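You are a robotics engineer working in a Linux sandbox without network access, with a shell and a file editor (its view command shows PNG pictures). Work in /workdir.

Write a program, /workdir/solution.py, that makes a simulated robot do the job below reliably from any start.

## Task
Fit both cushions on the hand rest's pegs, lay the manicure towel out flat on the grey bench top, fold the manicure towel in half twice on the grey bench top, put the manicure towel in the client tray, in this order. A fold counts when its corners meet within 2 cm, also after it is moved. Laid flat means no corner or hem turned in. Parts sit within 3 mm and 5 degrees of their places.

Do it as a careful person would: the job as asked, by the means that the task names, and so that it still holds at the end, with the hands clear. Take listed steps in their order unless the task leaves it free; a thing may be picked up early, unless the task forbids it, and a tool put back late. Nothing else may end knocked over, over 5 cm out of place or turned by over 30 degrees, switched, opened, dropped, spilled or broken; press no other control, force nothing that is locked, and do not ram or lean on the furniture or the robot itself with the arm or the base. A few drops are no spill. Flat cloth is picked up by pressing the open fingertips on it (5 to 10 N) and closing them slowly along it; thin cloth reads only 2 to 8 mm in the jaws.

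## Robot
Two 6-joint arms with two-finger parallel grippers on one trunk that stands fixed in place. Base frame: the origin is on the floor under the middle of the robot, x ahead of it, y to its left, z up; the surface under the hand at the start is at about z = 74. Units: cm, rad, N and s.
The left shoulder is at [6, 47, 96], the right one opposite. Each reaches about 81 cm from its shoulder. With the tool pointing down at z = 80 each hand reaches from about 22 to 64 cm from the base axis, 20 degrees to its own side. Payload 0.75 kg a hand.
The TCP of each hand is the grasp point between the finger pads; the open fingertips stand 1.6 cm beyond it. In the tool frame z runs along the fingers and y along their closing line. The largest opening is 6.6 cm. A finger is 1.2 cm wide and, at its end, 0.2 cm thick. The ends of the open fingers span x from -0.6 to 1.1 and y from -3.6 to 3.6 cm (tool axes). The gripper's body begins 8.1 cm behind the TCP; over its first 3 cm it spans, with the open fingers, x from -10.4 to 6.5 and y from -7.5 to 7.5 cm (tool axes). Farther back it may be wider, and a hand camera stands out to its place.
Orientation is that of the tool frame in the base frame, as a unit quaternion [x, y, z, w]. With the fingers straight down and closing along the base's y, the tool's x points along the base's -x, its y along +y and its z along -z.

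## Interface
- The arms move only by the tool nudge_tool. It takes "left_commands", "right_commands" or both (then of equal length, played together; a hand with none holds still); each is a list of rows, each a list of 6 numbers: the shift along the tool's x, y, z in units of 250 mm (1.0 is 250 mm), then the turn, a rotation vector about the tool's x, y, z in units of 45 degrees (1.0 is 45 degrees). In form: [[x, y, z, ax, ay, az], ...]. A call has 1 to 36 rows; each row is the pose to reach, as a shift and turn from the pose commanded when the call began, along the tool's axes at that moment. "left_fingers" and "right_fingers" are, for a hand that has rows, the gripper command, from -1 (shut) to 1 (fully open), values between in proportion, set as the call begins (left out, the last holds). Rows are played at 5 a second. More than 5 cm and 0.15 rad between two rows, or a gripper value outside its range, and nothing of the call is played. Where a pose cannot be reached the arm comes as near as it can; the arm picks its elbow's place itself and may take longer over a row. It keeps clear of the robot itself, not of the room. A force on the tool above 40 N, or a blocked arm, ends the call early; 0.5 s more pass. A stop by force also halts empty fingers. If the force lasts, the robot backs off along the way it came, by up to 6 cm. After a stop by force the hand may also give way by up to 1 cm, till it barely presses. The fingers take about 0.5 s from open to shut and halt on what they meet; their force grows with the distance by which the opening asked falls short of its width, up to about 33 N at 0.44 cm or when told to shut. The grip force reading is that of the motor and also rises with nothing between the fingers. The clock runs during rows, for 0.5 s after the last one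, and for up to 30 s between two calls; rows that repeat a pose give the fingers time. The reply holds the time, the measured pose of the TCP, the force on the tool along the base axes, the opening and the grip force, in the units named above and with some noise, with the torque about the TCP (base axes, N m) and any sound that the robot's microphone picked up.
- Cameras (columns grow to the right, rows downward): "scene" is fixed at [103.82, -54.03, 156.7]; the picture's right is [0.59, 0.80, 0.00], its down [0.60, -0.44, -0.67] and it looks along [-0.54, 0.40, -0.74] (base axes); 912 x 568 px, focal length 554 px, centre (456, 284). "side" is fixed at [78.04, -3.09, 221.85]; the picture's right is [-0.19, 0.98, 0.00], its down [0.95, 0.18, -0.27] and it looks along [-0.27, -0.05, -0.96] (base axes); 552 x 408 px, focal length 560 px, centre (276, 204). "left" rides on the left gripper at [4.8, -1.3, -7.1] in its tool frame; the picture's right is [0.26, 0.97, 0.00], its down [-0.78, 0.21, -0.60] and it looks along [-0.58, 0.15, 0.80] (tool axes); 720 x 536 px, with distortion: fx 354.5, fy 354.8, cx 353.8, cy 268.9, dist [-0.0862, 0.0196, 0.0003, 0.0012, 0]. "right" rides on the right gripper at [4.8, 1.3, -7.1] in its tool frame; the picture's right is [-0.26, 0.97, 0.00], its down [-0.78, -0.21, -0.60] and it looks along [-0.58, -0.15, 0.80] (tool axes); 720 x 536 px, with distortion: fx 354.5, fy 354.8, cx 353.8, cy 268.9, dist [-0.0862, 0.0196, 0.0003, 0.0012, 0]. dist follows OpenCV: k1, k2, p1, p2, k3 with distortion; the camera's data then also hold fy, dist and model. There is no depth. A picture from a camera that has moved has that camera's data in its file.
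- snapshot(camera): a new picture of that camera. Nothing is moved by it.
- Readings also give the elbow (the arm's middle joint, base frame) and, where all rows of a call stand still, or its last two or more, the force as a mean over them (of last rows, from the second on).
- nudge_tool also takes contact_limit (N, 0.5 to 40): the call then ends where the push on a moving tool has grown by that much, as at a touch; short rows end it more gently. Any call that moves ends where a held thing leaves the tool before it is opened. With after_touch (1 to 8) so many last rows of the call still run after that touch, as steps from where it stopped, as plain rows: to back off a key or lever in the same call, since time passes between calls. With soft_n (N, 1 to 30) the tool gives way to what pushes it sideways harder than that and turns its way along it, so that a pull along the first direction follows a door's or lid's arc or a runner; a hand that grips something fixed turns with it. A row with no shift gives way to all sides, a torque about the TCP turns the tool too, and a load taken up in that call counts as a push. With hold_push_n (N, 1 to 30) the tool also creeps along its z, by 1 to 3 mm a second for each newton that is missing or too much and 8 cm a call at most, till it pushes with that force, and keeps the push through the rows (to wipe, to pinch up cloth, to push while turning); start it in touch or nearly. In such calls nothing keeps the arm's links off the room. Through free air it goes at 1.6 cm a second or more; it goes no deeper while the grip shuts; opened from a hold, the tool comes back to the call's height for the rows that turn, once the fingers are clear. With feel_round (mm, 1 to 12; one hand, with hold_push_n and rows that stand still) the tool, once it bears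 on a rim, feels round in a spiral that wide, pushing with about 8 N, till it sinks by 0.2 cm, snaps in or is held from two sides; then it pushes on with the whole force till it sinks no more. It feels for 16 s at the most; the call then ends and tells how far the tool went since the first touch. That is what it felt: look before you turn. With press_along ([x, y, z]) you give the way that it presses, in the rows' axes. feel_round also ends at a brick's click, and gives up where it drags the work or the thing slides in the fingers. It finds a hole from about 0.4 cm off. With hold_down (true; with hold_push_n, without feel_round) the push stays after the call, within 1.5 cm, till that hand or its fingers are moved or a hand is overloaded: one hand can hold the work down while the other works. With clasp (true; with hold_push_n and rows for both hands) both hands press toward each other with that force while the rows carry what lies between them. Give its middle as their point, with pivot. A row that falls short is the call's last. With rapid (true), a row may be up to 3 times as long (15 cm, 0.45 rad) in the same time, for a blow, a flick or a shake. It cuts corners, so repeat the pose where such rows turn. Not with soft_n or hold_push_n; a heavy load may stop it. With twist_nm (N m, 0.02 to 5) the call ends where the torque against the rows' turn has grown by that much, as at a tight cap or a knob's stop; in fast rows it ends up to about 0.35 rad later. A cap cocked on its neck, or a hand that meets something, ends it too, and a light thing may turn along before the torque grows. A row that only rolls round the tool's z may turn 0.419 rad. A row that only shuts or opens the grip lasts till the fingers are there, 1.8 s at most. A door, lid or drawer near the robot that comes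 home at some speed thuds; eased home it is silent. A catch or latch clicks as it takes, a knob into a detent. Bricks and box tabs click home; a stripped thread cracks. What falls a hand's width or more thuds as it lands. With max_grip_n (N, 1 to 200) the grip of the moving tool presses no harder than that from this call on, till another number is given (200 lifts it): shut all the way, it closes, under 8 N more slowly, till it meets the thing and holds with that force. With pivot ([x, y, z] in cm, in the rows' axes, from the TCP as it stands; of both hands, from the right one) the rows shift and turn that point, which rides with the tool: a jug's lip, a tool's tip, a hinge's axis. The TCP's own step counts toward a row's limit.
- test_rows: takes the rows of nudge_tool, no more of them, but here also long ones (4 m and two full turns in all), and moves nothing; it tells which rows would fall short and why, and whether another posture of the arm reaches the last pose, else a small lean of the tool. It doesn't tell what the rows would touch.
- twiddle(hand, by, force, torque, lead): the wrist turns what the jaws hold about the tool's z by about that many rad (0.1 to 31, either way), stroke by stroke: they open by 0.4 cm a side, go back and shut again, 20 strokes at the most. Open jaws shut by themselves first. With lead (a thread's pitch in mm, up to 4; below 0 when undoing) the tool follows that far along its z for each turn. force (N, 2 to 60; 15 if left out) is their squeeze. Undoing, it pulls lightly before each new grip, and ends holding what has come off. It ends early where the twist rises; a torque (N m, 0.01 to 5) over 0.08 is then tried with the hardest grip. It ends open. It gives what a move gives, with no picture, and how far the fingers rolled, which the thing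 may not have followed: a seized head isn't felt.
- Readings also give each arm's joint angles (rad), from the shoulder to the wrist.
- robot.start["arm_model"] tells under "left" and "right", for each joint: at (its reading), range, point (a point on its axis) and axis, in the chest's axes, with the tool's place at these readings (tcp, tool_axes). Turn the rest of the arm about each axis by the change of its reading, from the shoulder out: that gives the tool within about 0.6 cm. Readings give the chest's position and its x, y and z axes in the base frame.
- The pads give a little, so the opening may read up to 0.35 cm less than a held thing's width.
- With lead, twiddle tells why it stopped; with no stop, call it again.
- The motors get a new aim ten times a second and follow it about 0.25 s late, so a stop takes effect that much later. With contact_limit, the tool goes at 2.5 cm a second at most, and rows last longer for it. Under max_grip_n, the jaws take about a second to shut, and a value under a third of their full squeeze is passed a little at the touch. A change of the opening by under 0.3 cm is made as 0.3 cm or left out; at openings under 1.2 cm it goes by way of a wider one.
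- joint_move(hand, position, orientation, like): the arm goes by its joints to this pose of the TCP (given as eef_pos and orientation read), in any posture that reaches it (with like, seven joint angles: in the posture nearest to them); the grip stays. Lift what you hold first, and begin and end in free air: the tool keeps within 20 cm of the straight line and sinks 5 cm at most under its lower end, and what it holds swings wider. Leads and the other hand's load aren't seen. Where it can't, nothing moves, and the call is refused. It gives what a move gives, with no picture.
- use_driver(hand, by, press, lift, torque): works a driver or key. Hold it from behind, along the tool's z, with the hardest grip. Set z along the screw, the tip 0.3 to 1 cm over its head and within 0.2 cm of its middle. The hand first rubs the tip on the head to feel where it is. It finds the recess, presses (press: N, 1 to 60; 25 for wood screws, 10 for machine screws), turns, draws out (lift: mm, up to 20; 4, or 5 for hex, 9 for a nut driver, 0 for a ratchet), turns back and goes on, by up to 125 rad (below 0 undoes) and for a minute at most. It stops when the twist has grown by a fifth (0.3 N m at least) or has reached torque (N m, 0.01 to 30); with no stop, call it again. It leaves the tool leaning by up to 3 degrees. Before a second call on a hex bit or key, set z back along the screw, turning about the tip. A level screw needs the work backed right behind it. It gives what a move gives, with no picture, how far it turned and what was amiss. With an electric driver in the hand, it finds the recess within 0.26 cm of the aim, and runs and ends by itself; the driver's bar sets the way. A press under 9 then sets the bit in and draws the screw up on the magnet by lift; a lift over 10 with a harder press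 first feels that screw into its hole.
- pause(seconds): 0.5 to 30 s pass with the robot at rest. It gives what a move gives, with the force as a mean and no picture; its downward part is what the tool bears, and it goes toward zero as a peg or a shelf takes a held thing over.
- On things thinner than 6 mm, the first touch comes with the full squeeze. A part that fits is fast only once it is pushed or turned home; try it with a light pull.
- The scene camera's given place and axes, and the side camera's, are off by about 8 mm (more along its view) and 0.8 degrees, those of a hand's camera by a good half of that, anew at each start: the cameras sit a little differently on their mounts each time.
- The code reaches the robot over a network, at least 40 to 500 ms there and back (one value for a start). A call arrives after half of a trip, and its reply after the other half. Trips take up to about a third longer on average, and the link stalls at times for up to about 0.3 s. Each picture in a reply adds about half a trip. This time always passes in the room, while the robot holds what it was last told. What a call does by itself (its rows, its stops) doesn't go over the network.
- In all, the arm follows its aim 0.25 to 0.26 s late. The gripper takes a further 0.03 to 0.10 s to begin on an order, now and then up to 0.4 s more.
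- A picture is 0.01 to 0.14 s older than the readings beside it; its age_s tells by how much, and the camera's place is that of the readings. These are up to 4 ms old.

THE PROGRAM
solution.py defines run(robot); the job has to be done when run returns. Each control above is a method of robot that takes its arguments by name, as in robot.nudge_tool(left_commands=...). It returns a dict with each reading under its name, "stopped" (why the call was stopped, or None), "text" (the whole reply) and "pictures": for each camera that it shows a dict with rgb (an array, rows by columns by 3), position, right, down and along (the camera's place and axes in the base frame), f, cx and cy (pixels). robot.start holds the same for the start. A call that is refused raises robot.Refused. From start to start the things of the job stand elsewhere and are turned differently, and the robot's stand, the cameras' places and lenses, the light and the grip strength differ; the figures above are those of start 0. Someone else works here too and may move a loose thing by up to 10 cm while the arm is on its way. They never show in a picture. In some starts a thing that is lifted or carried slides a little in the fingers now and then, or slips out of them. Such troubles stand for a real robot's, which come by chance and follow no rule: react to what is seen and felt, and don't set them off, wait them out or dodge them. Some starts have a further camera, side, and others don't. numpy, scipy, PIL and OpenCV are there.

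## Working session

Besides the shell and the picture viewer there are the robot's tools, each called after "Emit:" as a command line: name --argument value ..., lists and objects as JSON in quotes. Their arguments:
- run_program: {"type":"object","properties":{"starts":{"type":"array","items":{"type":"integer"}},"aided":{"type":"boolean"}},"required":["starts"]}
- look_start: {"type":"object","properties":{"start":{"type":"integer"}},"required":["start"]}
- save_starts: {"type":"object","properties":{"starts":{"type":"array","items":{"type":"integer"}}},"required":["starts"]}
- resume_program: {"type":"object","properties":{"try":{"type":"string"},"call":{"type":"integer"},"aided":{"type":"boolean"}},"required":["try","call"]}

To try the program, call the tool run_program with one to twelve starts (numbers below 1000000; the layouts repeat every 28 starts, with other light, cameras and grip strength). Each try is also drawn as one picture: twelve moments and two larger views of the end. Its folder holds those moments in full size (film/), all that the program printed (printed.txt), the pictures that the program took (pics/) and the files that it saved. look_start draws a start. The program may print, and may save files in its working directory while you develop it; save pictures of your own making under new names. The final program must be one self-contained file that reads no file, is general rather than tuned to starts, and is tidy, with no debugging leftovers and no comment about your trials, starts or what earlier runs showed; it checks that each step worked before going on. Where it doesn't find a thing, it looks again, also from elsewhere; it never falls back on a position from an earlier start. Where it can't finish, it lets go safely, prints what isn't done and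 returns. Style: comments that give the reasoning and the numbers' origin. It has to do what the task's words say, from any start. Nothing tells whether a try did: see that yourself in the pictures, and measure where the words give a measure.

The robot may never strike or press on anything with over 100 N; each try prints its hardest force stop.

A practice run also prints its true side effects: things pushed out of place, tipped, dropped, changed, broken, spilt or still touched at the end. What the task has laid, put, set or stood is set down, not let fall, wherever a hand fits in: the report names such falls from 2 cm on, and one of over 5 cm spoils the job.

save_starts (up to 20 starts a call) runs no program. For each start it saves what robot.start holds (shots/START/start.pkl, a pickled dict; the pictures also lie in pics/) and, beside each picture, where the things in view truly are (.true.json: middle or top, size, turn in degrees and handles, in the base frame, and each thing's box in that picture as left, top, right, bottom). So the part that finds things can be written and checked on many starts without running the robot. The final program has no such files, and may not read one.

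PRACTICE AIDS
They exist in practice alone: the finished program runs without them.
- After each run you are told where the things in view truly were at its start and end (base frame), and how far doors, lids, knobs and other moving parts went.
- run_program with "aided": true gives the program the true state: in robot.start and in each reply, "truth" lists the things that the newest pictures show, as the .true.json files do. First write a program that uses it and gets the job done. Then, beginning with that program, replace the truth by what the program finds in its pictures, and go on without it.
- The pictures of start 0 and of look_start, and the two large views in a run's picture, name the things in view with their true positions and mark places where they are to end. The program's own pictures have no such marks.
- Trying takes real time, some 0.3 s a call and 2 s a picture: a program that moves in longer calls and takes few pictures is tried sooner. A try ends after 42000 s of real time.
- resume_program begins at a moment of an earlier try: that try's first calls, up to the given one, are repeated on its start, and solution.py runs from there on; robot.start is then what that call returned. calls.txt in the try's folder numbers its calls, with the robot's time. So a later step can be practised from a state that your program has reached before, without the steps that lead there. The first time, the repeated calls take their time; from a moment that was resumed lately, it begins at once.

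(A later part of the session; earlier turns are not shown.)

```bash
cd /workdir; cat > show_truth.py <<'E'
import json,pickle,sys
for s in range(40):
    try: d=pickle.load(open(f'shots/{s}/start.pkl','rb'))
    except: continue
    t=json.load(open(f'shots/{s}/pics/000_scene.true.json'))['things']
    print('---',s,list(d['pictures']),'scene',d['pictures']['scene']['position'], 'L',d['left_eef_pos'],'R',d['right_eef_pos'], d['chest position'])
    for o in t:
        if o['name']=='manicure towel': print('   towel',o['centre'],o['top_z'],o['lies_open'],o['own_corners'])
        else: print('   ',o['name'],o.get('centre',o.get('top')),o['size'],o['yaw'],o.get('tilt'))
E
python3 show_truth.py
```

```text
--- 0 ['scene', 'right', 'left', 'side'] scene [103.82 -54.03 156.7 ] L [33.23, 12.18, 98.24] R [36.45, -20.36, 101.17] [0.0, -0.01, 96.0]
    cushion [41.9, 29.2, 75.8] [8.6, 5.2, 3.6] 138.0 0
    cushion [49.0, 9.1, 75.8] [8.6, 5.2, 3.6] -28.0 0
   towel [46.2, -9.8, 76.1] 82.4 0.23 [[46.4, -2.0, 74.1], [36.1, -8.7, 74.1], [50.8, -13.9, 74.4], [48.3, -3.2, 77.5]]
    grey bench top [63.0, -10.0, 74.0] [128.0, 58.0] -90.0 None
    tray [50.3, -44.0, 74.4] [21.4, 27.4] -98.0 None
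    hand rest [59.0, 24.5, 77.1] [18.0, 6.4, 6.2] -90.0 0
    client tray [50.3, -44.0, 75.1] [22.0, 28.0, 2.2] -98.0 0
--- 1 ['scene', 'right', 'left', 'side'] scene [ 81.15  53.82 160.84] L [34.41, 8.33, 101.36] R [34.35, -23.95, 109.06] [0.01, -0.01, 95.97]
    cushion [37.7, 29.3, 75.8] [8.6, 5.2, 3.6] -80.0 0
    cushion [32.2, 17.8, 75.8] [8.6, 5.2, 3.6] 97.0 0
   towel [41.0, -19.2, 76.0] 81.7 0.25 [[39.1, -11.8, 74.1], [30.5, -22.7, 75.0], [48.6, -20.8, 74.1], [40.2, -11.8, 75.8]]
    grey bench top [53.0, -15.0, 74.0] [128.0, 58.0] -90.0 None
    tray [53.2, -54.3, 74.4] [21.4, 27.4] -70.0 None
    hand rest [49.0, 19.5, 77.1] [18.0, 6.4, 6.2] -90.0 0
--- 2 ['scene', 'right', 'left', 'side'] scene [ 81.12 -61.52 170.25] L [33.55, 11.46, 101.55] R [35.34, -22.4, 104.6] [-0.01, -0.0, 96.0]
    cushion [38.0, 26.8, 75.8] [8.6, 5.2, 3.6] 59.0 0
    cushion [38.1, 14.2, 75.8] [8.6, 5.2, 3.6] 75.0 0
   towel [42.0, -11.8, 75.9] 81.7 0.26 [[38.0, -5.8, 74.1], [32.5, -16.1, 75.2], [48.1, -14.2, 74.1], [38.7, -5.1, 75.8]]
    grey bench top [58.0, -10.0, 74.0] [128.0, 58.0] -90.0 None
    tray [59.0, -42.1, 74.4] [21.4, 27.4] -92.0 None
    hand rest [54.0, 24.5, 77.1] [18.0, 6.4, 6.2] -90.0 0
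    client tray [59.0, -42.1, 75.1] [22.0, 28.0, 2.2] -92.0 0
--- 3 ['scene', 'right', 'left', 'side'] scene [ 81.2  -81.42 156.86] L [34.54, 7.98, 102.19] R [42.87, -28.77, 102.18] [0.0, 0.01, 95.98]
    cushion [37.2, 23.8, 75.8] [8.6, 5.2, 3.6] -175.0 0
    cushion [33.6, 1.0, 75.8] [8.6, 5.2, 3.6] -16.0 0
   towel [45.5, -15.5, 76.0] 81.6 0.27 [[45.3, -5.8, 74.1], [34.8, -14.6, 74.1], [51.1, -20.8, 74.1], [48.4, -7.6, 74.3]]
    grey bench top [53.0, -15.0, 74.0] [128.0, 58.0] -90.0 None
    tray [47.4, -48.6, 74.4] [21.4, 27.4] -72.0 None
    hand rest [49.0, 19.5, 77.1] [18.0, 6.4, 6.2] -90.0 0
    client tray [47.4, -48.6, 75.1] [22.0, 28.0, 2.2] -72.0 0
--- 4 ['scene', 'right', 'left', 'side'] scene [ 96.46  43.72 162.48] L [34.66, 7.27, 102.76] R [35.72, -21.8, 104.84] [0.01, -0.02, 96.01]
    cushion [39.2, 32.7, 75.8] [8.6, 5.2, 3.6] -143.0 0
    cushion [41.7, 12.3, 75.8] [8.6, 5.2, 3.6] -164.0 0
   towel [41.4, -17.4, 76.0] 81.6 0.24 [[40.7, -9.9, 74.1], [31.1, -18.6, 75.7], [49.8, -22.1, 74.1], [42.2, -10.0, 77.0]]
    grey bench top [58.0, -20.0, 74.0] [128.0, 58.0] -90.0 None
    tray [48.9, -59.7, 74.4] [21.4, 27.4] -74.0 None
    hand rest [54.0, 14.5, 77.1] [18.0, 6.4, 6.2] -90.0 0
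--- 5 ['scene', 'right', 'left', 'side'] scene [ 91.09  55.18 151.42] L [33.05, 12.7, 103.69] R [30.75, -17.65, 110.09] [-0.0, 0.0, 95.98]
    cushion [39.5, 39.2, 75.8] [8.6, 5.2, 3.6] 127.0 0
    cushion [43.4, 11.7, 75.8] [8.6, 5.2, 3.6] -27.0 0
   towel [51.1, -9.8, 76.1] 80.8 0.27 [[51.1, 1.2, 74.1], [40.4, -8.0, 74.5], [57.4, -20.4, 74.1], [57.5, -4.6, 75.6]]
    grey bench top [58.0, -10.0, 74.0] [128.0, 58.0] -90.0 None
    tray [44.2, -34.8, 74.4] [21.4, 27.4] -88.0 None
    hand rest [54.0, 24.5, 77.1] [18.0, 6.4, 6.2] -90.0 0
    client tray [44.2, -34.8, 75.1] [22.0, 28.0, 2.2] -88.0 0
--- 6 ['scene', 'right', 'left', 'side'] scene [110.74   8.25 171.08] L [35.45, 22.2, 101.25] R [27.92, -7.78, 107.08] [0.01, 0.0, 96.0]
    cushion [35.4, 38.2, 75.8] [8.6, 5.2, 3.6] 82.0 0
    cushion [42.7, 25.5, 75.8] [8.6, 5.2, 3.6] 124.0 0
   towel [53.3, -9.3, 76.0] 81.0 0.26 [[53.7, -2.4, 74.1], [43.0, -7.1, 74.1], [60.0, -18.7, 74.1], [55.7, -2.6, 76.1]]
    grey bench top [58.0, -5.0, 74.0] [128.0, 58.0] -90.0 None
    tray [58.2, -34.3, 74.4] [21.4, 27.4] -63.0 None
    hand rest [54.0, 29.5, 77.1] [18.0, 6.4, 6.2] -90.0 0
--- 7 ['scene', 'right', 'left', 'side'] scene [ 65.27  70.26 143.06] L [33.3, 12.08, 98.3] R [32.21, -14.63, 100.75] [0.0, 0.01, 96.0]
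    cushion [32.0, 28.7, 75.8] [8.6, 5.2, 3.6] -72.0 0
    cushion [36.6, 6.5, 75.8] [8.6, 5.2, 3.6] -4.0 0
   towel [37.4, -17.9, 76.1] 81.3 0.26 [[38.6, -9.6, 74.1], [26.7, -15.4, 75.0], [45.4, -26.3, 74.1], [40.7, -11.5, 76.3]]
    grey bench top [48.0, -10.0, 74.0] [128.0, 58.0] -90.0 None
    tray [48.5, -47.3, 74.4] [21.4, 27.4] -93.0 None
    hand rest [44.0, 24.5, 77.1] [18.0, 6.4, 6.2] -90.0 0
--- 8 ['scene', 'right', 'left', 'side'] scene [ 95.23  30.84 167.69] L [33.14, 12.53, 102.19] R [27.58, -8.99, 105.33] [-0.02, -0.01, 96.0]
    cushion [30.9, 33.1, 75.8] [8.6, 5.2, 3.6] -152.0 0
    cushion [40.3, 19.7, 75.8] [8.6, 5.2, 3.6] -74.0 0
   towel [45.0, -3.1, 76.1] 82.3 0.25 [[45.1, 3.9, 74.2], [35.5, -2.3, 74.1], [52.1, -9.1, 74.1], [46.8, 4.4, 76.4]]
    grey bench top [53.0, -5.0, 74.0] [128.0, 58.0] -90.0 None
    tray [52.7, -36.5, 74.4] [21.4, 27.4] -105.0 None
    hand rest [49.0, 29.5, 77.1] [18.0, 6.4, 6.2] -90.0 0
--- 9 ['scene', 'right', 'left', 'side'] scene [ 93.24  89.02 169.67] L [34.11, 9.3, 98.17] R [32.6, -13.82, 105.89] [-0.01, 0.01, 96.0]
    cushion [30.6, 36.1, 75.8] [8.6, 5.2, 3.6] 166.0 0
    cushion [37.0, 6.8, 75.8] [8.6, 5.2, 3.6] 88.0 0
   towel [42.6, -10.1, 75.9] 81.8 0.25 [[39.9, 0.0, 74.1], [31.9, -11.0, 75.1], [49.5, -12.9, 74.1], [42.1, -2.5, 76.1]]
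    grey bench top [48.0, -10.0, 74.0] [128.0, 58.0] -90.0 None
    tray [45.5, -39.9, 74.4] [21.4, 27.4] -100.0 None
    hand rest [44.0, 24.5, 77.1] [18.0, 6.4, 6.2] -90.0 0
    client tray [45.5, -39.9, 75.1] [22.0, 28.0, 2.2] -100.0 0
--- 10 ['scene', 'right', 'left', 'side'] scene [ 85.66  55.72 147.31] L [32.47, 14.3, 102.27] R [27.35, -9.54, 106.65] [0.0, -0.0, 96.0]
    cushion [33.8, 27.3, 75.8] [8.6, 5.2, 3.6] -94.0 0
    cushion [39.4, 15.3, 75.8] [8.6, 5.2, 3.6] 106.0 0
   towel [40.9, -7.5, 75.9] 82.2 0.25 [[38.9, -1.0, 74.2], [31.4, -12.8, 75.7], [49.2, -8.7, 74.1], [38.9, -0.5, 75.6]]
    grey bench top [53.0, -5.0, 74.0] [128.0, 58.0] -90.0 None
    tray [51.6, -31.2, 74.4] [21.4, 27.4] -94.0 None
    hand rest [49.0, 29.5, 77.1] [18.0, 6.4, 6.2] -90.0 0
--- 11 ['scene', 'right', 'left', 'side'] scene [ 77.66  58.5  148.25] L [39.06, 14.96, 98.25] R [31.88, -15.5, 106.29] [0.01, -0.0, 96.0]
    cushion [34.1, 30.0, 75.8] [8.6, 5.2, 3.6] 38.0 0
    cushion [38.6, 18.0, 75.8] [8.6, 5.2, 3.6] -154.0 0
   towel [47.3, -8.2, 76.0] 81.9 0.25 [[43.5, 1.0, 74.1], [36.6, -10.8, 75.2], [55.3, -12.1, 74.1], [49.5, -0.8, 74.1]]
    grey bench top [53.0, -5.0, 74.0] [128.0, 58.0] -90.0 None
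    tray [43.2, -33.8, 74.4] [21.4, 27.4] -81.0 None
    hand rest [49.0, 29.5, 77.1] [18.0, 6.4, 6.2] -90.0 0
    client tray [43.2, -33.8, 75.1] [22.0, 28.0, 2.2] -81.0 0
--- 12 ['scene', 'right', 'left', 'side'] scene [ 92.61  34.24 155.97] L [31.07, 17.15, 105.2] R [37.12, -19.22, 101.05] [0.0, 0.0, 95.99]
    cushion [32.2, 15.3, 75.8] [8.6, 5.2, 3.6] 40.0 0
    cushion [36.3, 26.8, 75.8] [8.6, 5.2, 3.6] 13.0 0
   towel [37.2, -9.5, 76.0] 82.0 0.23 [[38.0, -2.8, 74.1], [27.1, -9.2, 74.1], [45.5, -15.3, 74.1], [38.5, -2.1, 76.5]]
    grey bench top [53.0, -5.0, 74.0] [128.0, 58.0] -90.0 None
    tray [46.4, -34.3, 74.4] [21.4, 27.4] -103.0 None
    client tray [46.4, -34.3, 75.1] [22.0, 28.0, 2.2] -103.0 0
    hand rest [49.0, 29.5, 77.1] [18.0, 6.4, 6.2] -90.0 0
--- 13 ['scene', 'right', 'left', 'side'] scene [ 39.84  57.28 172.96] L [32.93, 13.14, 100.59] R [30.87, -17.4, 106.5] [-0.01, -0.0, 96.0]
    cushion [45.2, 40.9, 75.8] [8.6, 5.2, 3.6] -173.0 0
    cushion [36.1, 14.7, 75.8] [8.6, 5.2, 3.6] -70.0 0
   towel [51.5, -9.2, 75.9] 80.8 0.29 [[47.0, -1.9, 74.2], [41.2, -14.9, 75.0], [62.8, -12.1, 74.1], [50.4, -2.0, 76.2]]
    grey bench top [58.0, -10.0, 74.0] [128.0, 58.0] -90.0 None
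    tray [49.7, -41.4, 74.4] [21.4, 27.4] -85.0 None
    hand rest [54.0, 24.5, 77.1] [18.0, 6.4, 6.2] -90.0 0
    client tray [49.7, -41.4, 75.1] [22.0, 28.0, 2.2] -85.0 0
--- 14 ['scene', 'right', 'left', 'side'] scene [ 60.05  56.01 176.86] L [30.43, 18.12, 107.43] R [33.03, -12.73, 100.65] [-0.02, -0.0, 96.0]
    cushion [30.4, 45.4, 75.8] [8.6, 5.2, 3.6] -99.0 0
    cushion [31.5, 12.8, 75.8] [8.6, 5.2, 3.6] 128.0 0
   towel [34.5, -4.7, 75.8] 82.2 0.23 [[36.3, 2.1, 74.1], [24.9, -1.0, 75.3], [41.0, -12.9, 74.1], [38.4, 1.3, 76.1]]
    grey bench top [43.0, -5.0, 74.0] [128.0, 58.0] -90.0 None
    tray [41.3, -44.5, 74.4] [21.4, 27.4] -80.0 None
    hand rest [39.0, 29.5, 77.1] [18.0, 6.4, 6.2] -90.0 0
    client tray [41.3, -44.5, 75.1] [22.0, 28.0, 2.2] -80.0 0
--- 15 ['scene', 'right', 'left', 'side'] scene [ 49.41  54.02 166.76] L [34.92, 5.87, 98.12] R [30.12, -18.6, 110.51] [0.02, -0.0, 96.0]
    cushion [44.1, 28.9, 75.8] [8.6, 5.2, 3.6] -171.0 0
    cushion [43.7, 7.0, 75.8] [8.6, 5.2, 3.6] 19.0 0
   towel [50.1, -12.1, 75.8] 81.6 0.24 [[50.0, -4.2, 74.2], [40.6, -13.0, 75.4], [56.6, -15.9, 74.1], [49.3, -4.7, 76.0]]
    grey bench top [58.0, -15.0, 74.0] [128.0, 58.0] -90.0 None
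    tray [50.9, -52.1, 74.4] [21.4, 27.4] -99.0 None
    hand rest [54.0, 19.5, 77.1] [18.0, 6.4, 6.2] -90.0 0
--- 16 ['scene', 'right', 'left', 'side'] scene [ 92.5   44.07 163.03] L [36.7, 20.09, 101.87] R [33.52, -11.45, 98.29] [0.02, -0.01, 96.0]
    cushion [35.6, 34.5, 75.8] [8.6, 5.2, 3.6] 93.0 0
    cushion [37.9, 21.7, 75.8] [8.6, 5.2, 3.6] 116.0 0
   towel [49.5, -3.2, 75.9] 82.0 0.27 [[45.7, 2.6, 74.2], [39.5, -7.1, 74.2], [56.4, -4.1, 74.1], [46.5, 3.0, 76.0]]
    grey bench top [53.0, -5.0, 74.0] [128.0, 58.0] -90.0 None
    tray [52.5, -40.5, 74.4] [21.4, 27.4] -99.0 None
    hand rest [49.0, 29.5, 77.1] [18.0, 6.4, 6.2] -90.0 0
    client tray [52.5, -40.5, 75.1] [22.0, 28.0, 2.2] -99.0 0
--- 17 ['scene', 'right', 'left', 'side'] scene [ 63.77  79.53 146.29] L [33.54, 11.43, 104.01] R [31.87, -15.43, 101.97] [-0.0, 0.01, 95.99]
    cushion [38.9, 39.9, 75.8] [8.6, 5.2, 3.6] 84.0 0
    cushion [36.6, 7.0, 75.8] [8.6, 5.2, 3.6] -131.0 0
   towel [52.7, -11.7, 75.9] 80.3 0.25 [[54.7, -3.0, 74.1], [42.6, -9.9, 74.7], [59.4, -19.3, 74.1], [55.6, -5.0, 76.1]]
    grey bench top [58.0, -10.0, 74.0] [128.0, 58.0] -90.0 None
    tray [48.6, -38.6, 74.4] [21.4, 27.4] -101.0 None
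    hand rest [54.0, 24.5, 77.1] [18.0, 6.4, 6.2] -90.0 0
    client tray [48.6, -38.6, 75.1] [22.0, 28.0, 2.2] -101.0 0
--- 18 ['scene', 'right', 'left', 'side'] scene [ 95.96 -54.21 167.07] L [34.37, 8.33, 102.99] R [30.46, -18.08, 107.48] [-0.0, -0.01, 96.0]
    cushion [41.6, 32.3, 75.8] [8.6, 5.2, 3.6] -29.0 0
    cushion [37.2, 12.2, 75.8] [8.6, 5.2, 3.6] 7.0 0
   towel [42.3, -13.4, 75.9] 82.1 0.27 [[38.3, -7.3, 74.2], [32.5, -17.7, 74.1], [48.9, -14.3, 74.1], [39.3, -7.2, 75.9]]
    grey bench top [58.0, -10.0, 74.0] [128.0, 58.0] -90.0 None
    tray [46.7, -46.9, 74.4] [21.4, 27.4] -72.0 None
    hand rest [54.0, 24.5, 77.1] [18.0, 6.4, 6.2] -90.0 0
--- 19 ['scene', 'right', 'left', 'side'] scene [ 83.95  38.63 169.81] L [38.06, 17.3, 98.17] R [32.41, -14.29, 100.73] [-0.01, 0.01, 95.99]
    cushion [39.3, 34.8, 75.8] [8.6, 5.2, 3.6] 89.0 0
    cushion [38.2, 11.8, 75.8] [8.6, 5.2, 3.6] -70.0 0
   towel [37.9, -9.3, 75.8] 81.4 0.25 [[37.7, -2.7, 74.2], [27.4, -11.8, 74.5], [40.8, -13.0, 74.6], [36.1, -3.0, 76.7]]
    grey bench top [53.0, -10.0, 74.0] [128.0, 58.0] -90.0 None
    tray [51.6, -36.5, 74.4] [21.4, 27.4] -88.0 None
    hand rest [49.0, 24.5, 77.1] [18.0, 6.4, 6.2] -90.0 0
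    client tray [51.6, -36.5, 75.1] [22.0, 28.0, 2.2] -88.0 0
--- 20 ['scene', 'right', 'left', 'side'] scene [ 94.77 -22.3  170.33] L [34.06, 9.71, 98.2] R [35.06, -22.91, 108.27] [0.01, -0.01, 96.02]
    cushion [36.1, 24.8, 75.8] [8.6, 5.2, 3.6] 91.0 0
    cushion [37.6, 4.5, 75.8] [8.6, 5.2, 3.6] 2.0 0
   towel [40.0, -16.9, 76.1] 81.0 0.24 [[40.9, -8.8, 74.1], [29.5, -14.5, 74.1], [45.6, -21.6, 74.1], [43.2, -10.3, 75.3]]
    grey bench top [53.0, -10.0, 74.0] [128.0, 58.0] -90.0 None
    tray [53.7, -35.9, 74.4] [21.4, 27.4] -86.0 None
    hand rest [49.0, 24.5, 77.1] [18.0, 6.4, 6.2] -90.0 0
    client tray [53.7, -35.9, 75.1] [22.0, 28.0, 2.2] -86.0 0
--- 21 ['scene', 'right', 'left', 'side'] scene [ 69.66  61.49 146.45] L [33.14, 12.51, 98.19] R [35.94, -21.42, 100.75] [-0.0, -0.02, 95.99]
    cushion [41.1, 18.7, 75.8] [8.6, 5.2, 3.6] -89.0 0
    cushion [32.1, 18.7, 75.8] [8.6, 5.2, 3.6] -64.0 0
   towel [45.2, -11.3, 76.1] 82.4 0.23 [[45.1, -2.8, 74.1], [35.4, -12.1, 75.7], [54.4, -17.1, 74.1], [45.8, -3.5, 75.8]]
    grey bench top [58.0, -10.0, 74.0] [128.0, 58.0] -90.0 None
    tray [52.5, -45.1, 74.4] [21.4, 27.4] -105.0 None
    hand rest [54.0, 24.5, 77.1] [18.0, 6.4, 6.2] -90.0 0
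    client tray [52.5, -45.1, 75.1] [22.0, 28.0, 2.2] -105.0 0
--- 22 ['scene', 'right', 'left', 'side'] scene [ 91.26  50.13 147.46] L [34.84, 6.31, 100.81] R [46.97, -36.25, 100.5] [0.01, 0.01, 95.98]
    cushion [33.2, 11.8, 75.8] [8.6, 5.2, 3.6] -120.0 0
    cushion [32.6, 28.6, 75.8] [8.6, 5.2, 3.6] -8.0 0
   towel [38.3, -12.5, 75.7] 81.4 0.27 [[35.8, -5.4, 74.1], [29.4, -18.4, 75.5], [43.2, -15.0, 74.1], [35.9, -5.9, 75.9]]
    grey bench top [53.0, -15.0, 74.0] [128.0, 58.0] -90.0 None
    tray [47.6, -45.9, 74.4] [21.4, 27.4] -100.0 None
    client tray [47.6, -45.9, 75.1] [22.0, 28.0, 2.2] -100.0 0
    hand rest [49.0, 19.5, 77.1] [18.0, 6.4, 6.2] -90.0 0
--- 23 ['scene', 'right', 'left', 'side'] scene [105.16  71.14 183.31] L [34.31, 8.7, 98.18] R [31.11, -16.96, 106.23] [-0.0, 0.0, 95.99]
    cushion [42.2, 38.5, 75.8] [8.6, 5.2, 3.6] 146.0 0
    cushion [39.4, 10.3, 75.8] [8.6, 5.2, 3.6] -71.0 0
   towel [40.9, -21.6, 76.1] 81.4 0.25 [[40.6, -13.0, 74.1], [30.1, -20.3, 74.4], [47.8, -30.3, 74.1], [44.3, -15.5, 75.1]]
    grey bench top [53.0, -15.0, 74.0] [128.0, 58.0] -90.0 None
    tray [44.7, -44.3, 74.4] [21.4, 27.4] -84.0 None
    hand rest [49.0, 19.5, 77.1] [18.0, 6.4, 6.2] -90.0 0
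    client tray [44.7, -44.3, 75.1] [22.0, 28.0, 2.2] -84.0 0
--- 24 ['scene', 'right', 'left', 'side'] scene [ 91.15 -35.19 176.5 ] L [36.67, 20.14, 101.19] R [26.81, -11.03, 106.64] [-0.0, -0.01, 96.0]
    cushion [32.6, 39.6, 75.8] [8.6, 5.2, 3.6] -62.0 0
    cushion [37.6, 18.5, 75.8] [8.6, 5.2, 3.6] 156.0 0
   towel [49.6, -4.5, 76.0] 81.6 0.28 [[45.5, 4.1, 74.1], [38.5, -7.5, 74.1], [59.8, -6.8, 74.1], [49.2, 2.8, 75.2]]
    grey bench top [53.0, -5.0, 74.0] [128.0, 58.0] -90.0 None
    tray [48.4, -40.0, 74.4] [21.4, 27.4] -74.0 None
    hand rest [49.0, 29.5, 77.1] [18.0, 6.4, 6.2] -90.0 0
--- 25 ['scene', 'right', 'left', 'side'] scene [ 95.89 -30.65 173.11] L [41.03, 25.82, 103.87] R [32.37, -14.46, 105.78] [-0.0, -0.01, 96.0]
    cushion [30.7, 44.5, 75.8] [8.6, 5.2, 3.6] -107.0 0
    cushion [31.0, 23.9, 75.8] [8.6, 5.2, 3.6] -79.0 0
   towel [41.4, -10.0, 76.0] 82.0 0.23 [[43.5, -3.9, 74.1], [31.5, -8.3, 74.1], [47.4, -16.0, 74.1], [43.8, -3.2, 76.6]]
    grey bench top [53.0, -5.0, 74.0] [128.0, 58.0] -90.0 None
    tray [46.9, -34.2, 74.4] [21.4, 27.4] -62.0 None
    hand rest [49.0, 29.5, 77.1] [18.0, 6.4, 6.2] -90.0 0
    client tray [46.9, -34.2, 75.1] [22.0, 28.0, 2.2] -62.0 0
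--- 26 ['scene', 'right', 'left', 'side'] scene [ 93.26  60.46 146.59] L [35.05, 5.04, 98.07] R [40.92, -34.92, 103.11] [0.01, -0.02, 96.01]
    cushion [44.8, 32.4, 75.8] [8.6, 5.2, 3.6] -139.0 0
    cushion [39.0, 10.6, 75.8] [8.6, 5.2, 3.6] -28.0 0
   towel [43.2, -20.2, 76.0] 82.4 0.24 [[41.5, -13.9, 74.1], [33.7, -24.3, 75.5], [49.4, -22.3, 74.1], [42.1, -13.2, 77.0]]
    grey bench top [58.0, -20.0, 74.0] [128.0, 58.0] -90.0 None
    tray [48.4, -59.8, 74.4] [21.4, 27.4] -69.0 None
    hand rest [54.0, 14.5, 77.1] [18.0, 6.4, 6.2] -90.0 0
    client tray [48.4, -59.8, 75.1] [22.0, 28.0, 2.2] -69.0 0
--- 27 ['scene', 'right', 'left', 'side'] scene [ 87.66  44.7  138.32] L [28.14, 7.23, 104.81] R [39.42, -24.15, 102.5] [-0.01, 0.01, 95.99]
    cushion [36.2, 16.4, 75.8] [8.6, 5.2, 3.6] 8.0 0
    cushion [42.8, 1.4, 75.8] [8.6, 5.2, 3.6] 114.0 0
   towel [45.3, -17.2, 76.0] 82.0 0.26 [[46.4, -8.0, 74.1], [34.7, -16.4, 74.3], [51.7, -24.1, 74.1], [48.6, -10.2, 75.0]]
    grey bench top [53.0, -15.0, 74.0] [128.0, 58.0] -90.0 None
    tray [39.4, -40.9, 74.4] [21.4, 27.4] -87.0 None
    client tray [39.4, -40.9, 75.1] [22.0, 28.0, 2.2] -87.0 0
    hand rest [49.0, 19.5, 77.1] [18.0, 6.4, 6.2] -90.0 0
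--- 28 ['scene', 'right', 'left', 'side'] scene [ 80.05 -58.84 170.82] L [34.14, 9.46, 100.56] R [32.4, -14.21, 104.46] [-0.01, -0.01, 95.99]
    cushion [41.9, 29.2, 75.8] [8.6, 5.2, 3.6] 138.0 0
    cushion [49.0, 9.1, 75.8] [8.6, 5.2, 3.6] -28.0 0
   towel [46.2, -9.8, 76.1] 82.4 0.23 [[46.4, -2.0, 74.1], [36.1, -8.7, 74.1], [50.8, -13.9, 74.4], [48.3, -3.2, 77.5]]
    grey bench top [63.0, -10.0, 74.0] [128.0, 58.0] -90.0 None
    tray [50.3, -44.0, 74.4] [21.4, 27.4] -98.0 None
    hand rest [59.0, 24.5, 77.1] [18.0, 6.4, 6.2] -90.0 0
--- 29 ['scene', 'right', 'left', 'side'] scene [ 82.68  54.76 158.87] L [34.92, 5.72, 98.16] R [30.41, -18.21, 110.65] [-0.0, 0.02, 96.01]
    cushion [37.7, 29.3, 75.8] [8.6, 5.2, 3.6] -80.0 0
    cushion [32.2, 17.8, 75.8] [8.6, 5.2, 3.6] 97.0 0
   towel [41.0, -19.2, 76.0] 81.7 0.25 [[39.1, -11.8, 74.1], [30.5, -22.7, 75.0], [48.6, -20.8, 74.1], [40.2, -11.8, 75.8]]
    grey bench top [53.0, -15.0, 74.0] [128.0, 58.0] -90.0 None
    tray [53.2, -54.3, 74.4] [21.4, 27.4] -70.0 None
    hand rest [49.0, 19.5, 77.1] [18.0, 6.4, 6.2] -90.0 0
--- 30 ['scene', 'right', 'left', 'side'] scene [ 82.47  95.34 166.18] L [33.5, 11.62, 101.73] R [37.92, -24.04, 105.79] [0.01, -0.0, 95.99]
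    cushion [38.0, 26.8, 75.8] [8.6, 5.2, 3.6] 59.0 0
    cushion [38.1, 14.2, 75.8] [8.6, 5.2, 3.6] 75.0 0
   towel [42.0, -11.8, 75.9] 81.7 0.26 [[38.0, -5.8, 74.1], [32.5, -16.1, 75.2], [48.1, -14.2, 74.1], [38.7, -5.1, 75.8]]
    grey bench top [58.0, -10.0, 74.0] [128.0, 58.0] -90.0 None
    tray [59.0, -42.1, 74.4] [21.4, 27.4] -92.0 None
    hand rest [54.0, 24.5, 77.1] [18.0, 6.4, 6.2] -90.0 0
    client tray [59.0, -42.1, 75.1] [22.0, 28.0, 2.2] -92.0 0
--- 31 ['scene', 'right', 'left', 'side'] scene [ 43.31  51.22 166.55] L [28.37, 6.32, 105.94] R [34.44, -23.74, 106.63] [-0.0, -0.0, 96.0]
    cushion [37.2, 23.8, 75.8] [8.6, 5.2, 3.6] -175.0 0
    cushion [33.6, 1.0, 75.8] [8.6, 5.2, 3.6] -16.0 0
   towel [45.5, -15.5, 76.0] 81.6 0.27 [[45.3, -5.8, 74.1], [34.8, -14.6, 74.1], [51.1, -20.8, 74.1], [48.4, -7.6, 74.3]]
    grey bench top [53.0, -15.0, 74.0] [128.0, 58.0] -90.0 None
    tray [47.4, -48.6, 74.4] [21.4, 27.4] -72.0 None
    hand rest [49.0, 19.5, 77.1] [18.0, 6.4, 6.2] -90.0 0
    client tray [47.4, -48.6, 75.1] [22.0, 28.0, 2.2] -72.0 0
--- 32 ['scene', 'right', 'left', 'side'] scene [ 78.06  60.54 157.92] L [34.78, 6.68, 98.18] R [39.86, -31.29, 105.16] [-0.01, 0.01, 95.99]
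    cushion [39.2, 32.7, 75.8] [8.6, 5.2, 3.6] -143.0 0
    cushion [41.7, 12.3, 75.8] [8.6, 5.2, 3.6] -164.0 0
   towel [41.4, -17.4, 76.0] 81.6 0.24 [[40.7, -9.9, 74.1], [31.1, -18.6, 75.7], [49.8, -22.1, 74.1], [42.2, -10.0, 77.0]]
    grey bench top [58.0, -20.0, 74.0] [128.0, 58.0] -90.0 None
    tray [48.9, -59.7, 74.4] [21.4, 27.4] -74.0 None
    hand rest [54.0, 14.5, 77.1] [18.0, 6.4, 6.2] -90.0 0
    client tray [48.9, -59.7, 75.1] [22.0, 28.0, 2.2] -74.0 0
--- 33 ['scene', 'right', 'left', 'side'] scene [ 65.52 -72.5  153.3 ] L [32.24, 14.73, 105.58] R [30.98, -17.25, 109.13] [0.01, -0.0, 96.0]
    cushion [39.5, 39.2, 75.8] [8.6, 5.2, 3.6] 127.0 0
    cushion [43.4, 11.7, 75.8] [8.6, 5.2, 3.6] -27.0 0
   towel [51.1, -9.8, 76.1] 80.8 0.27 [[51.1, 1.2, 74.1], [40.4, -8.0, 74.5], [57.4, -20.4, 74.1], [57.5, -4.6, 75.6]]
    grey bench top [58.0, -10.0, 74.0] [128.0, 58.0] -90.0 None
    tray [44.2, -34.8, 74.4] [21.4, 27.4] -88.0 None
    hand rest [54.0, 24.5, 77.1] [18.0, 6.4, 6.2] -90.0 0
    client tray [44.2, -34.8, 75.1] [22.0, 28.0, 2.2] -88.0 0
--- 34 ['scene', 'right', 'left', 'side'] scene [101.47  39.68 167.38] L [35.69, 21.8, 103.27] R [38.36, -16.7, 98.17] [-0.0, 0.0, 96.01]
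    cushion [35.4, 38.2, 75.8] [8.6, 5.2, 3.6] 82.0 0
    cushion [42.7, 25.5, 75.8] [8.6, 5.2, 3.6] 124.0 0
   towel [53.3, -9.3, 76.0] 81.0 0.26 [[53.7, -2.4, 74.1], [43.0, -7.1, 74.1], [60.0, -18.7, 74.1], [55.7, -2.6, 76.1]]
    grey bench top [58.0, -5.0, 74.0] [128.0, 58.0] -90.0 None
    tray [58.2, -34.3, 74.4] [21.4, 27.4] -63.0 None
    hand rest [54.0, 29.5, 77.1] [18.0, 6.4, 6.2] -90.0 0
    client tray [58.2, -34.3, 75.1] [22.0, 28.0, 2.2] -63.0 0
--- 35 ['scene', 'right', 'left', 'side'] scene [ 63.79  40.99 174.36] L [33.5, 11.52, 100.39] R [36.83, -19.75, 102.12] [0.0, -0.0, 96.01]
    cushion [32.0, 28.7, 75.8] [8.6, 5.2, 3.6] -72.0 0
    cushion [36.6, 6.5, 75.8] [8.6, 5.2, 3.6] -4.0 0
   towel [37.4, -17.9, 76.1] 81.3 0.26 [[38.6, -9.6, 74.1], [26.7, -15.4, 75.0], [45.4, -26.3, 74.1], [40.7, -11.5, 76.3]]
    grey bench top [48.0, -10.0, 74.0] [128.0, 58.0] -90.0 None
    tray [48.5, -47.3, 74.4] [21.4, 27.4] -93.0 None
    hand rest [44.0, 24.5, 77.1] [18.0, 6.4, 6.2] -90.0 0
    client tray [48.5, -47.3, 75.1] [22.0, 28.0, 2.2] -93.0 0
--- 36 ['scene', 'right', 'left', 'side'] scene [ 79.24 -48.26 175.65] L [32.47, 14.2, 103.62] R [33.3, -11.99, 98.23] [0.0, 0.01, 96.01]
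    cushion [30.9, 33.1, 75.8] [8.6, 5.2, 3.6] -152.0 0
    cushion [40.3, 19.7, 75.8] [8.6, 5.2, 3.6] -74.0 0
   towel [45.0, -3.1, 76.1] 82.3 0.25 [[45.1, 3.9, 74.2], [35.5, -2.3, 74.1], [52.1, -9.1, 74.1], [46.8, 4.5, 76.4]]
    grey bench top [53.0, -5.0, 74.0] [128.0, 58.0] -90.0 None
    tray [52.8, -36.5, 74.4] [21.4, 27.4] -105.0 None
    hand rest [49.0, 29.5, 77.1] [18.0, 6.4, 6.2] -90.0 0
    client tray [52.8, -36.5, 75.1] [22.0, 28.0, 2.2] -105.0 0
--- 37 ['scene', 'right', 'left', 'side'] scene [ 49.03  60.9  167.21] L [34.13, 9.48, 104.39] R [31.67, -15.9, 103.65] [-0.0, 0.01, 95.99]
    cushion [30.6, 36.1, 75.8] [8.6, 5.2, 3.6] 166.0 0
    cushion [37.0, 6.8, 75.8] [8.6, 5.2, 3.6] 88.0 0
   towel [42.6, -10.1, 75.9] 81.8 0.25 [[39.9, 0.0, 74.1], [31.9, -11.0, 75.1], [49.5, -12.9, 74.1], [42.1, -2.5, 76.1]]
    grey bench top [48.0, -10.0, 74.0] [128.0, 58.0] -90.0 None
    tray [45.5, -39.9, 74.4] [21.4, 27.4] -100.0 None
    hand rest [44.0, 24.5, 77.1] [18.0, 6.4, 6.2] -90.0 0
    client tray [45.5, -39.9, 75.1] [22.0, 28.0, 2.2] -100.0 0
--- 38 ['scene', 'right', 'left', 'side'] scene [ 79.14  34.32 168.66] L [32.48, 14.2, 100.57] R [26.56, -11.63, 108.01] [0.0, 0.02, 96.01]
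    cushion [33.8, 27.3, 75.8] [8.6, 5.2, 3.6] -94.0 0
    cushion [39.4, 15.3, 75.8] [8.6, 5.2, 3.6] 106.0 0
   towel [40.9, -7.5, 75.9] 82.2 0.25 [[38.9, -1.0, 74.2], [31.4, -12.8, 75.7], [49.2, -8.7, 74.1], [38.9, -0.5, 75.6]]
    grey bench top [53.0, -5.0, 74.0] [128.0, 58.0] -90.0 None
    tray [51.6, -31.2, 74.4] [21.4, 27.4] -94.0 None
    hand rest [49.0, 29.5, 77.1] [18.0, 6.4, 6.2] -90.0 0
--- 39 ['scene', 'right', 'left', 'side'] scene [ 97.71   2.32 163.6 ] L [31.95, 15.28, 104.88] R [32.53, -14.02, 102.89] [0.01, -0.0, 95.99]
    cushion [34.1, 30.0, 75.8] [8.6, 5.2, 3.6] 38.0 0
    cushion [38.6, 18.0, 75.8] [8.6, 5.2, 3.6] -154.0 0
   towel [47.3, -8.2, 76.0] 81.9 0.25 [[43.5, 1.0, 74.1], [36.6, -10.8, 75.2], [55.3, -12.1, 74.1], [49.5, -0.8, 74.1]]
    grey bench top [53.0, -5.0, 74.0] [128.0, 58.0] -90.0 None
    tray [43.2, -33.8, 74.4] [21.4, 27.4] -81.0 None
    hand rest [49.0, 29.5, 77.1] [18.0, 6.4, 6.2] -90.0 0
    client tray [43.2, -33.8, 75.1] [22.0, 28.0, 2.2] -81.0 0
```

```bash
cd /workdir; mkdir -p v; cat > mont.py <<'E'
import cv2,numpy as np,sys
def montage(files,cols,w,out,labels=None):
    ims=[]
    for i,f in enumerate(files):
        im=cv2.imread(f) if isinstance(f,str) else f
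        h=int(im.shape[0]*w/im.shape[1]); im=cv2.resize(im,(w,h),interpolation=cv2.INTER_AREA if w<im.shape[1] else cv2.INTER_CUBIC)
        cv2.putText(im,str(labels[i] if labels else i),(5,18),0,0.55,(0,255,255),2)
        ims.append(im)
    H=max(i.shape[0] for i in ims)
    ims=[np.pad(i,((0,H-i.shape[0]),(0,0),(0,0))) for i in ims]
    while len(ims)%cols: ims.append(np.zeros_like(ims[0]))
    cv2.imwrite(out,np.vstack([np.hstack(ims[i:i+cols]) for i in range(0,len(ims),cols)]))
if __name__=='__main__':
    import os
    montage(sys.argv[4:],int(sys.argv[2]),int(sys.argv[3]),sys.argv[1],[os.path.basename(f)[:-4] for f in sys.argv[4:]])
E
python3 -c "
from mont import *
montage([f'shots/{s}/pics/000_scene.png' for s in range(1,13)],3,620,'v/a.png',list(range(1,13)))
montage([f'shots/{s}/pics/000_side.png' for s in range(1,13)],4,480,'v/b.png',list(range(1,13)))
"
```

```text
(no output)
```

View /workdir/v/a.png

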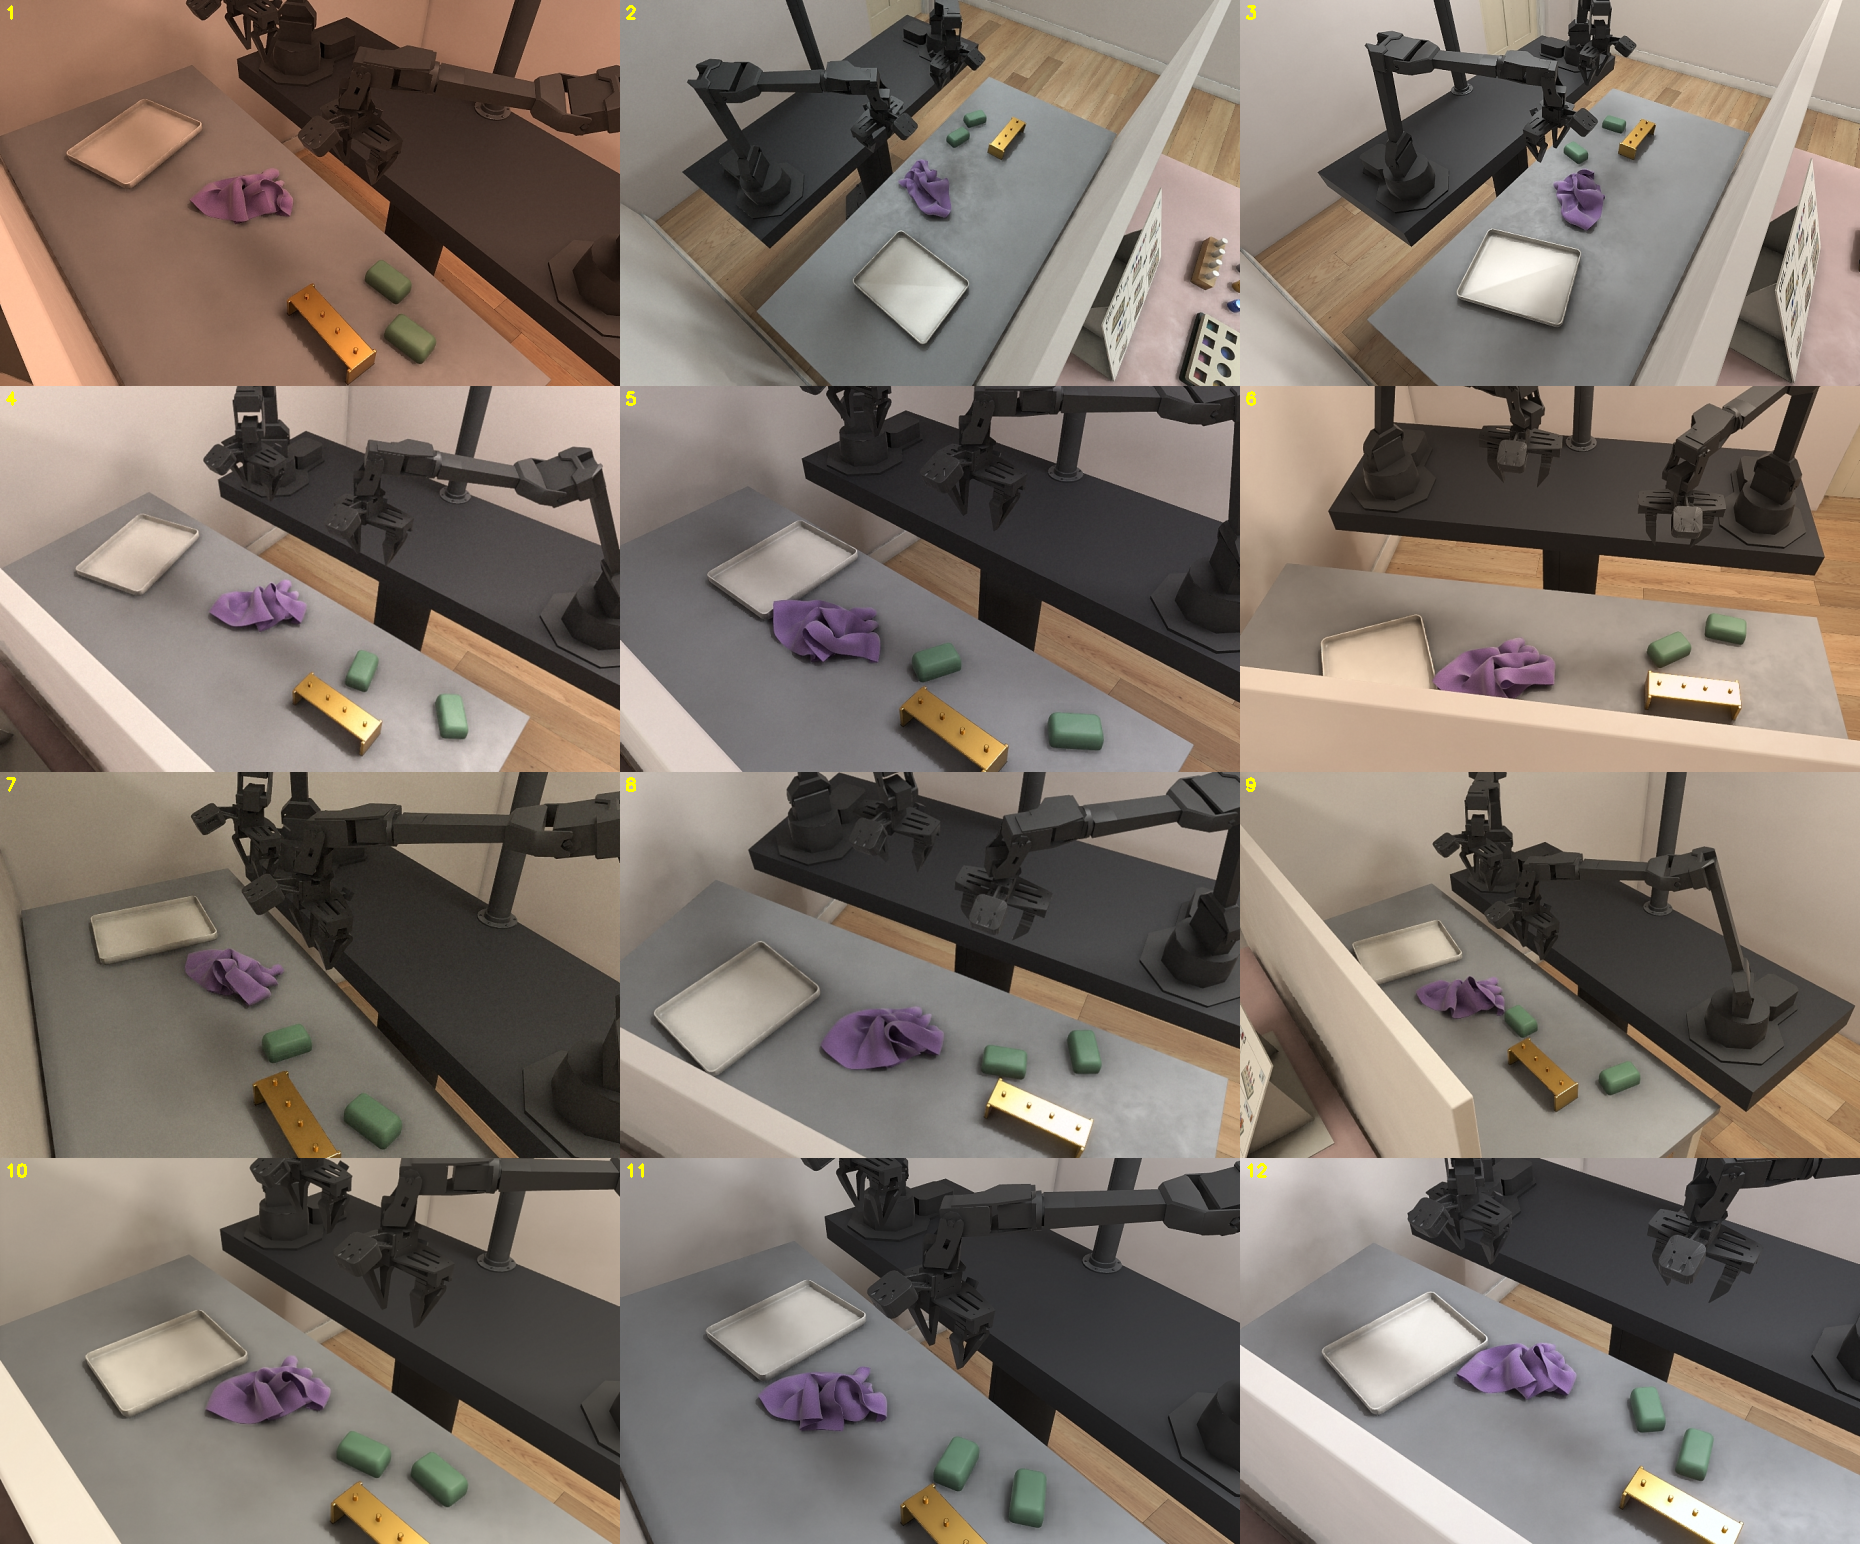

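View /workdir/v/b.png

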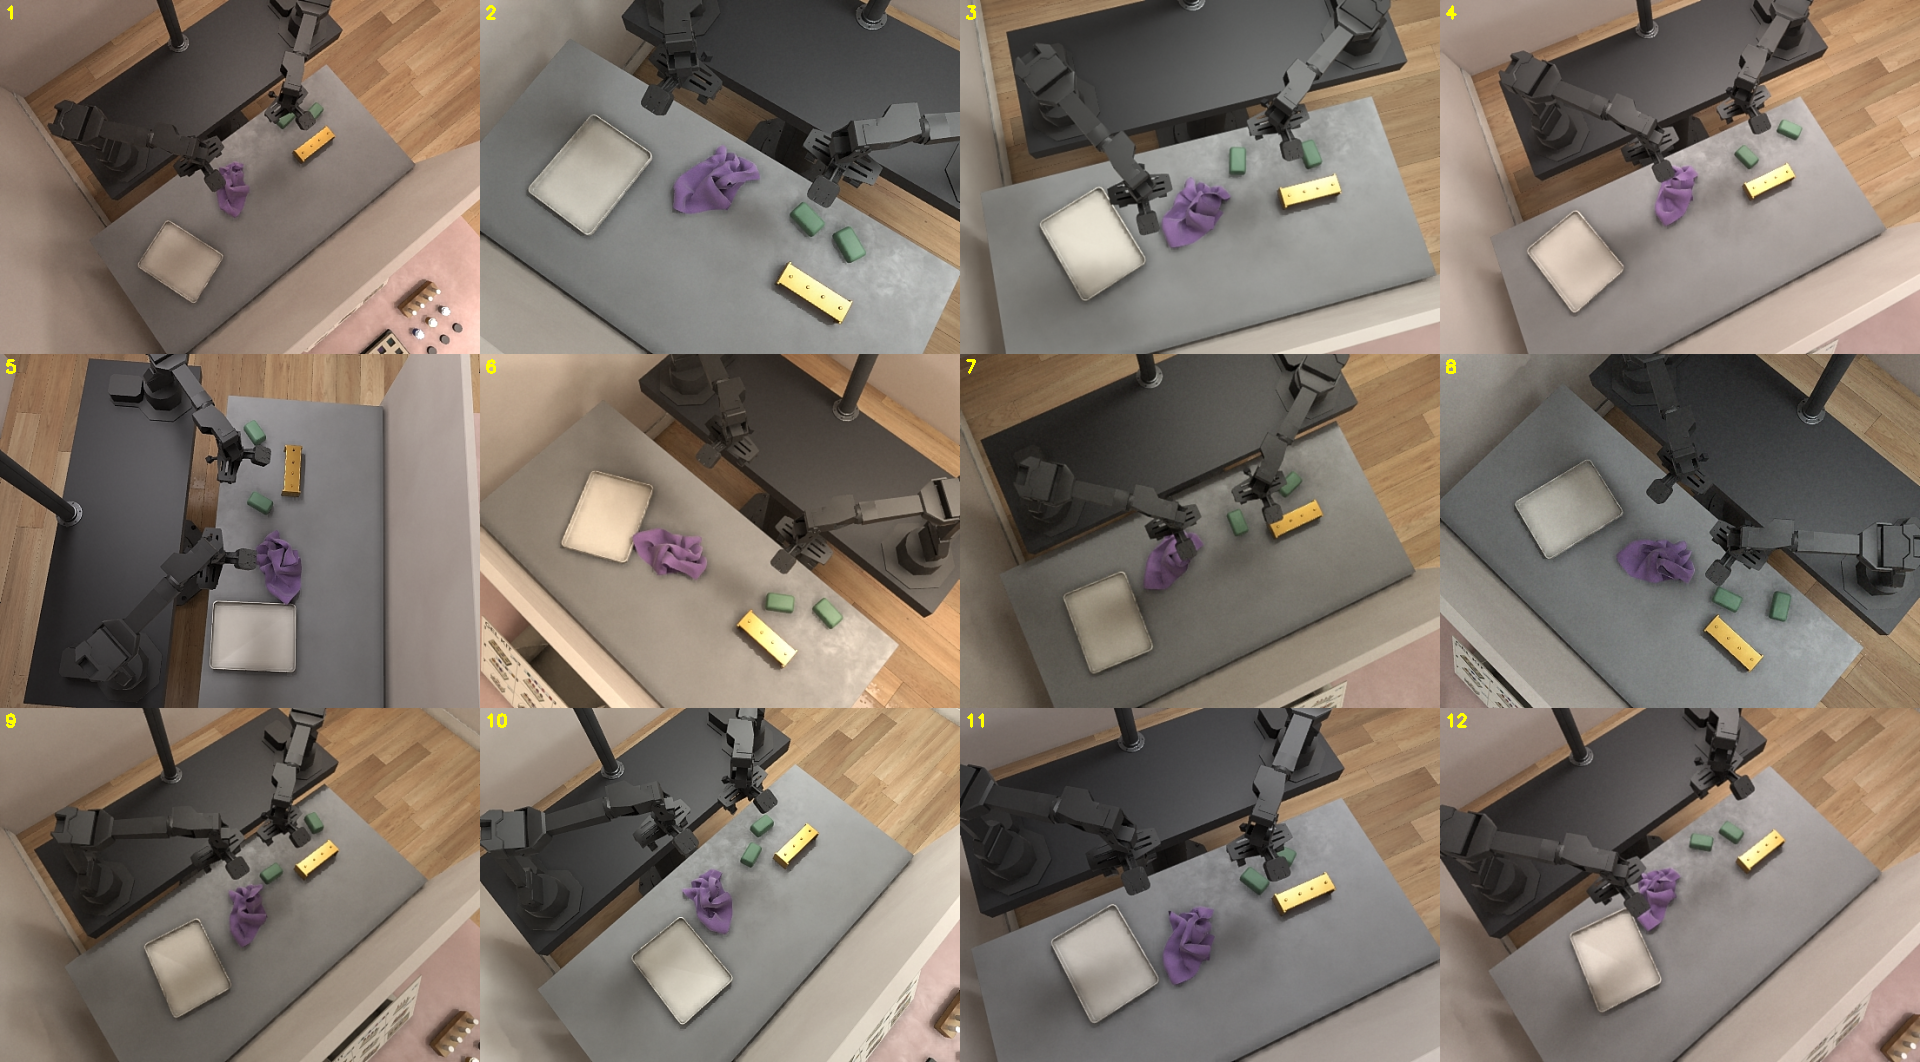

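```bash
cd /workdir; cat > solution.py <<'E'
import numpy as np, time, pickle, os
from scipy.spatial.transform import Rotation as Rot
def Rq(q): return Rot.from_quat(q).as_matrix()
DOWN=np.array([[-1.,0,0],[0,1,0],[0,0,-1]])
def run(robot):
    s=robot.start
    print([m for m in dir(robot) if not m.startswith('_')])
    print(s.get('truth'))
    def move(h,p,R,n=None,**kw):
        nonlocal s
        p0=np.array(s[h+'_eef_pos']);R0=Rq(s[h+'_orientation'])
        d=R0.T@(np.array(p)-p0); w=Rot.from_matrix(R0.T@R).as_rotvec()
        n=n or int(max(np.linalg.norm(d)/3,np.linalg.norm(w)/.1))+1
        rows=[list(np.r_[d*k/n/25,w*k/n/(np.pi/4)]) for k in range(1,n+1)]
        t=time.time()
        s=robot.nudge_tool(**{h+'_commands':rows},**kw)
        print('real',time.time()-t, list(s['pictures']), s['stopped'])
        print('want',p,'got',s[h+'_eef_pos'],Rot.from_matrix(R.T@Rq(s[h+'_orientation'])).as_rotvec(degrees=True).round(2))
    move('left',[45,25,95],DOWN)
    print(s['text']); print(s.keys())
    move('left',[52,24.5,90],DOWN)
    t=time.time(); r=robot.snapshot(camera='left'); print(time.time()-t, r['text'], r.keys())
    move('left',[56,24.5,86],DOWN)
    r=robot.snapshot(camera='left')
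    move('left',[42,29,86],DOWN)
    r=robot.snapshot(camera='left')
    move('left',[42,18,86],DOWN,left_fingers=-1)
    r=robot.snapshot(camera='left')
    r=robot.test_rows(left_commands=[[-1,0,0,0,0,0],[-2,0,0,0,0,0]]); print(r['text'], r.keys())
    move('left',[42,18,72],DOWN,n=30,contact_limit=6)
    print(s['text'])
    r=robot.snapshot(camera='left')
    r=robot.snapshot(camera='scene')
    move('left',[42,18,86],DOWN)
    print(s['text'])
E
```

```text
(no output)
```

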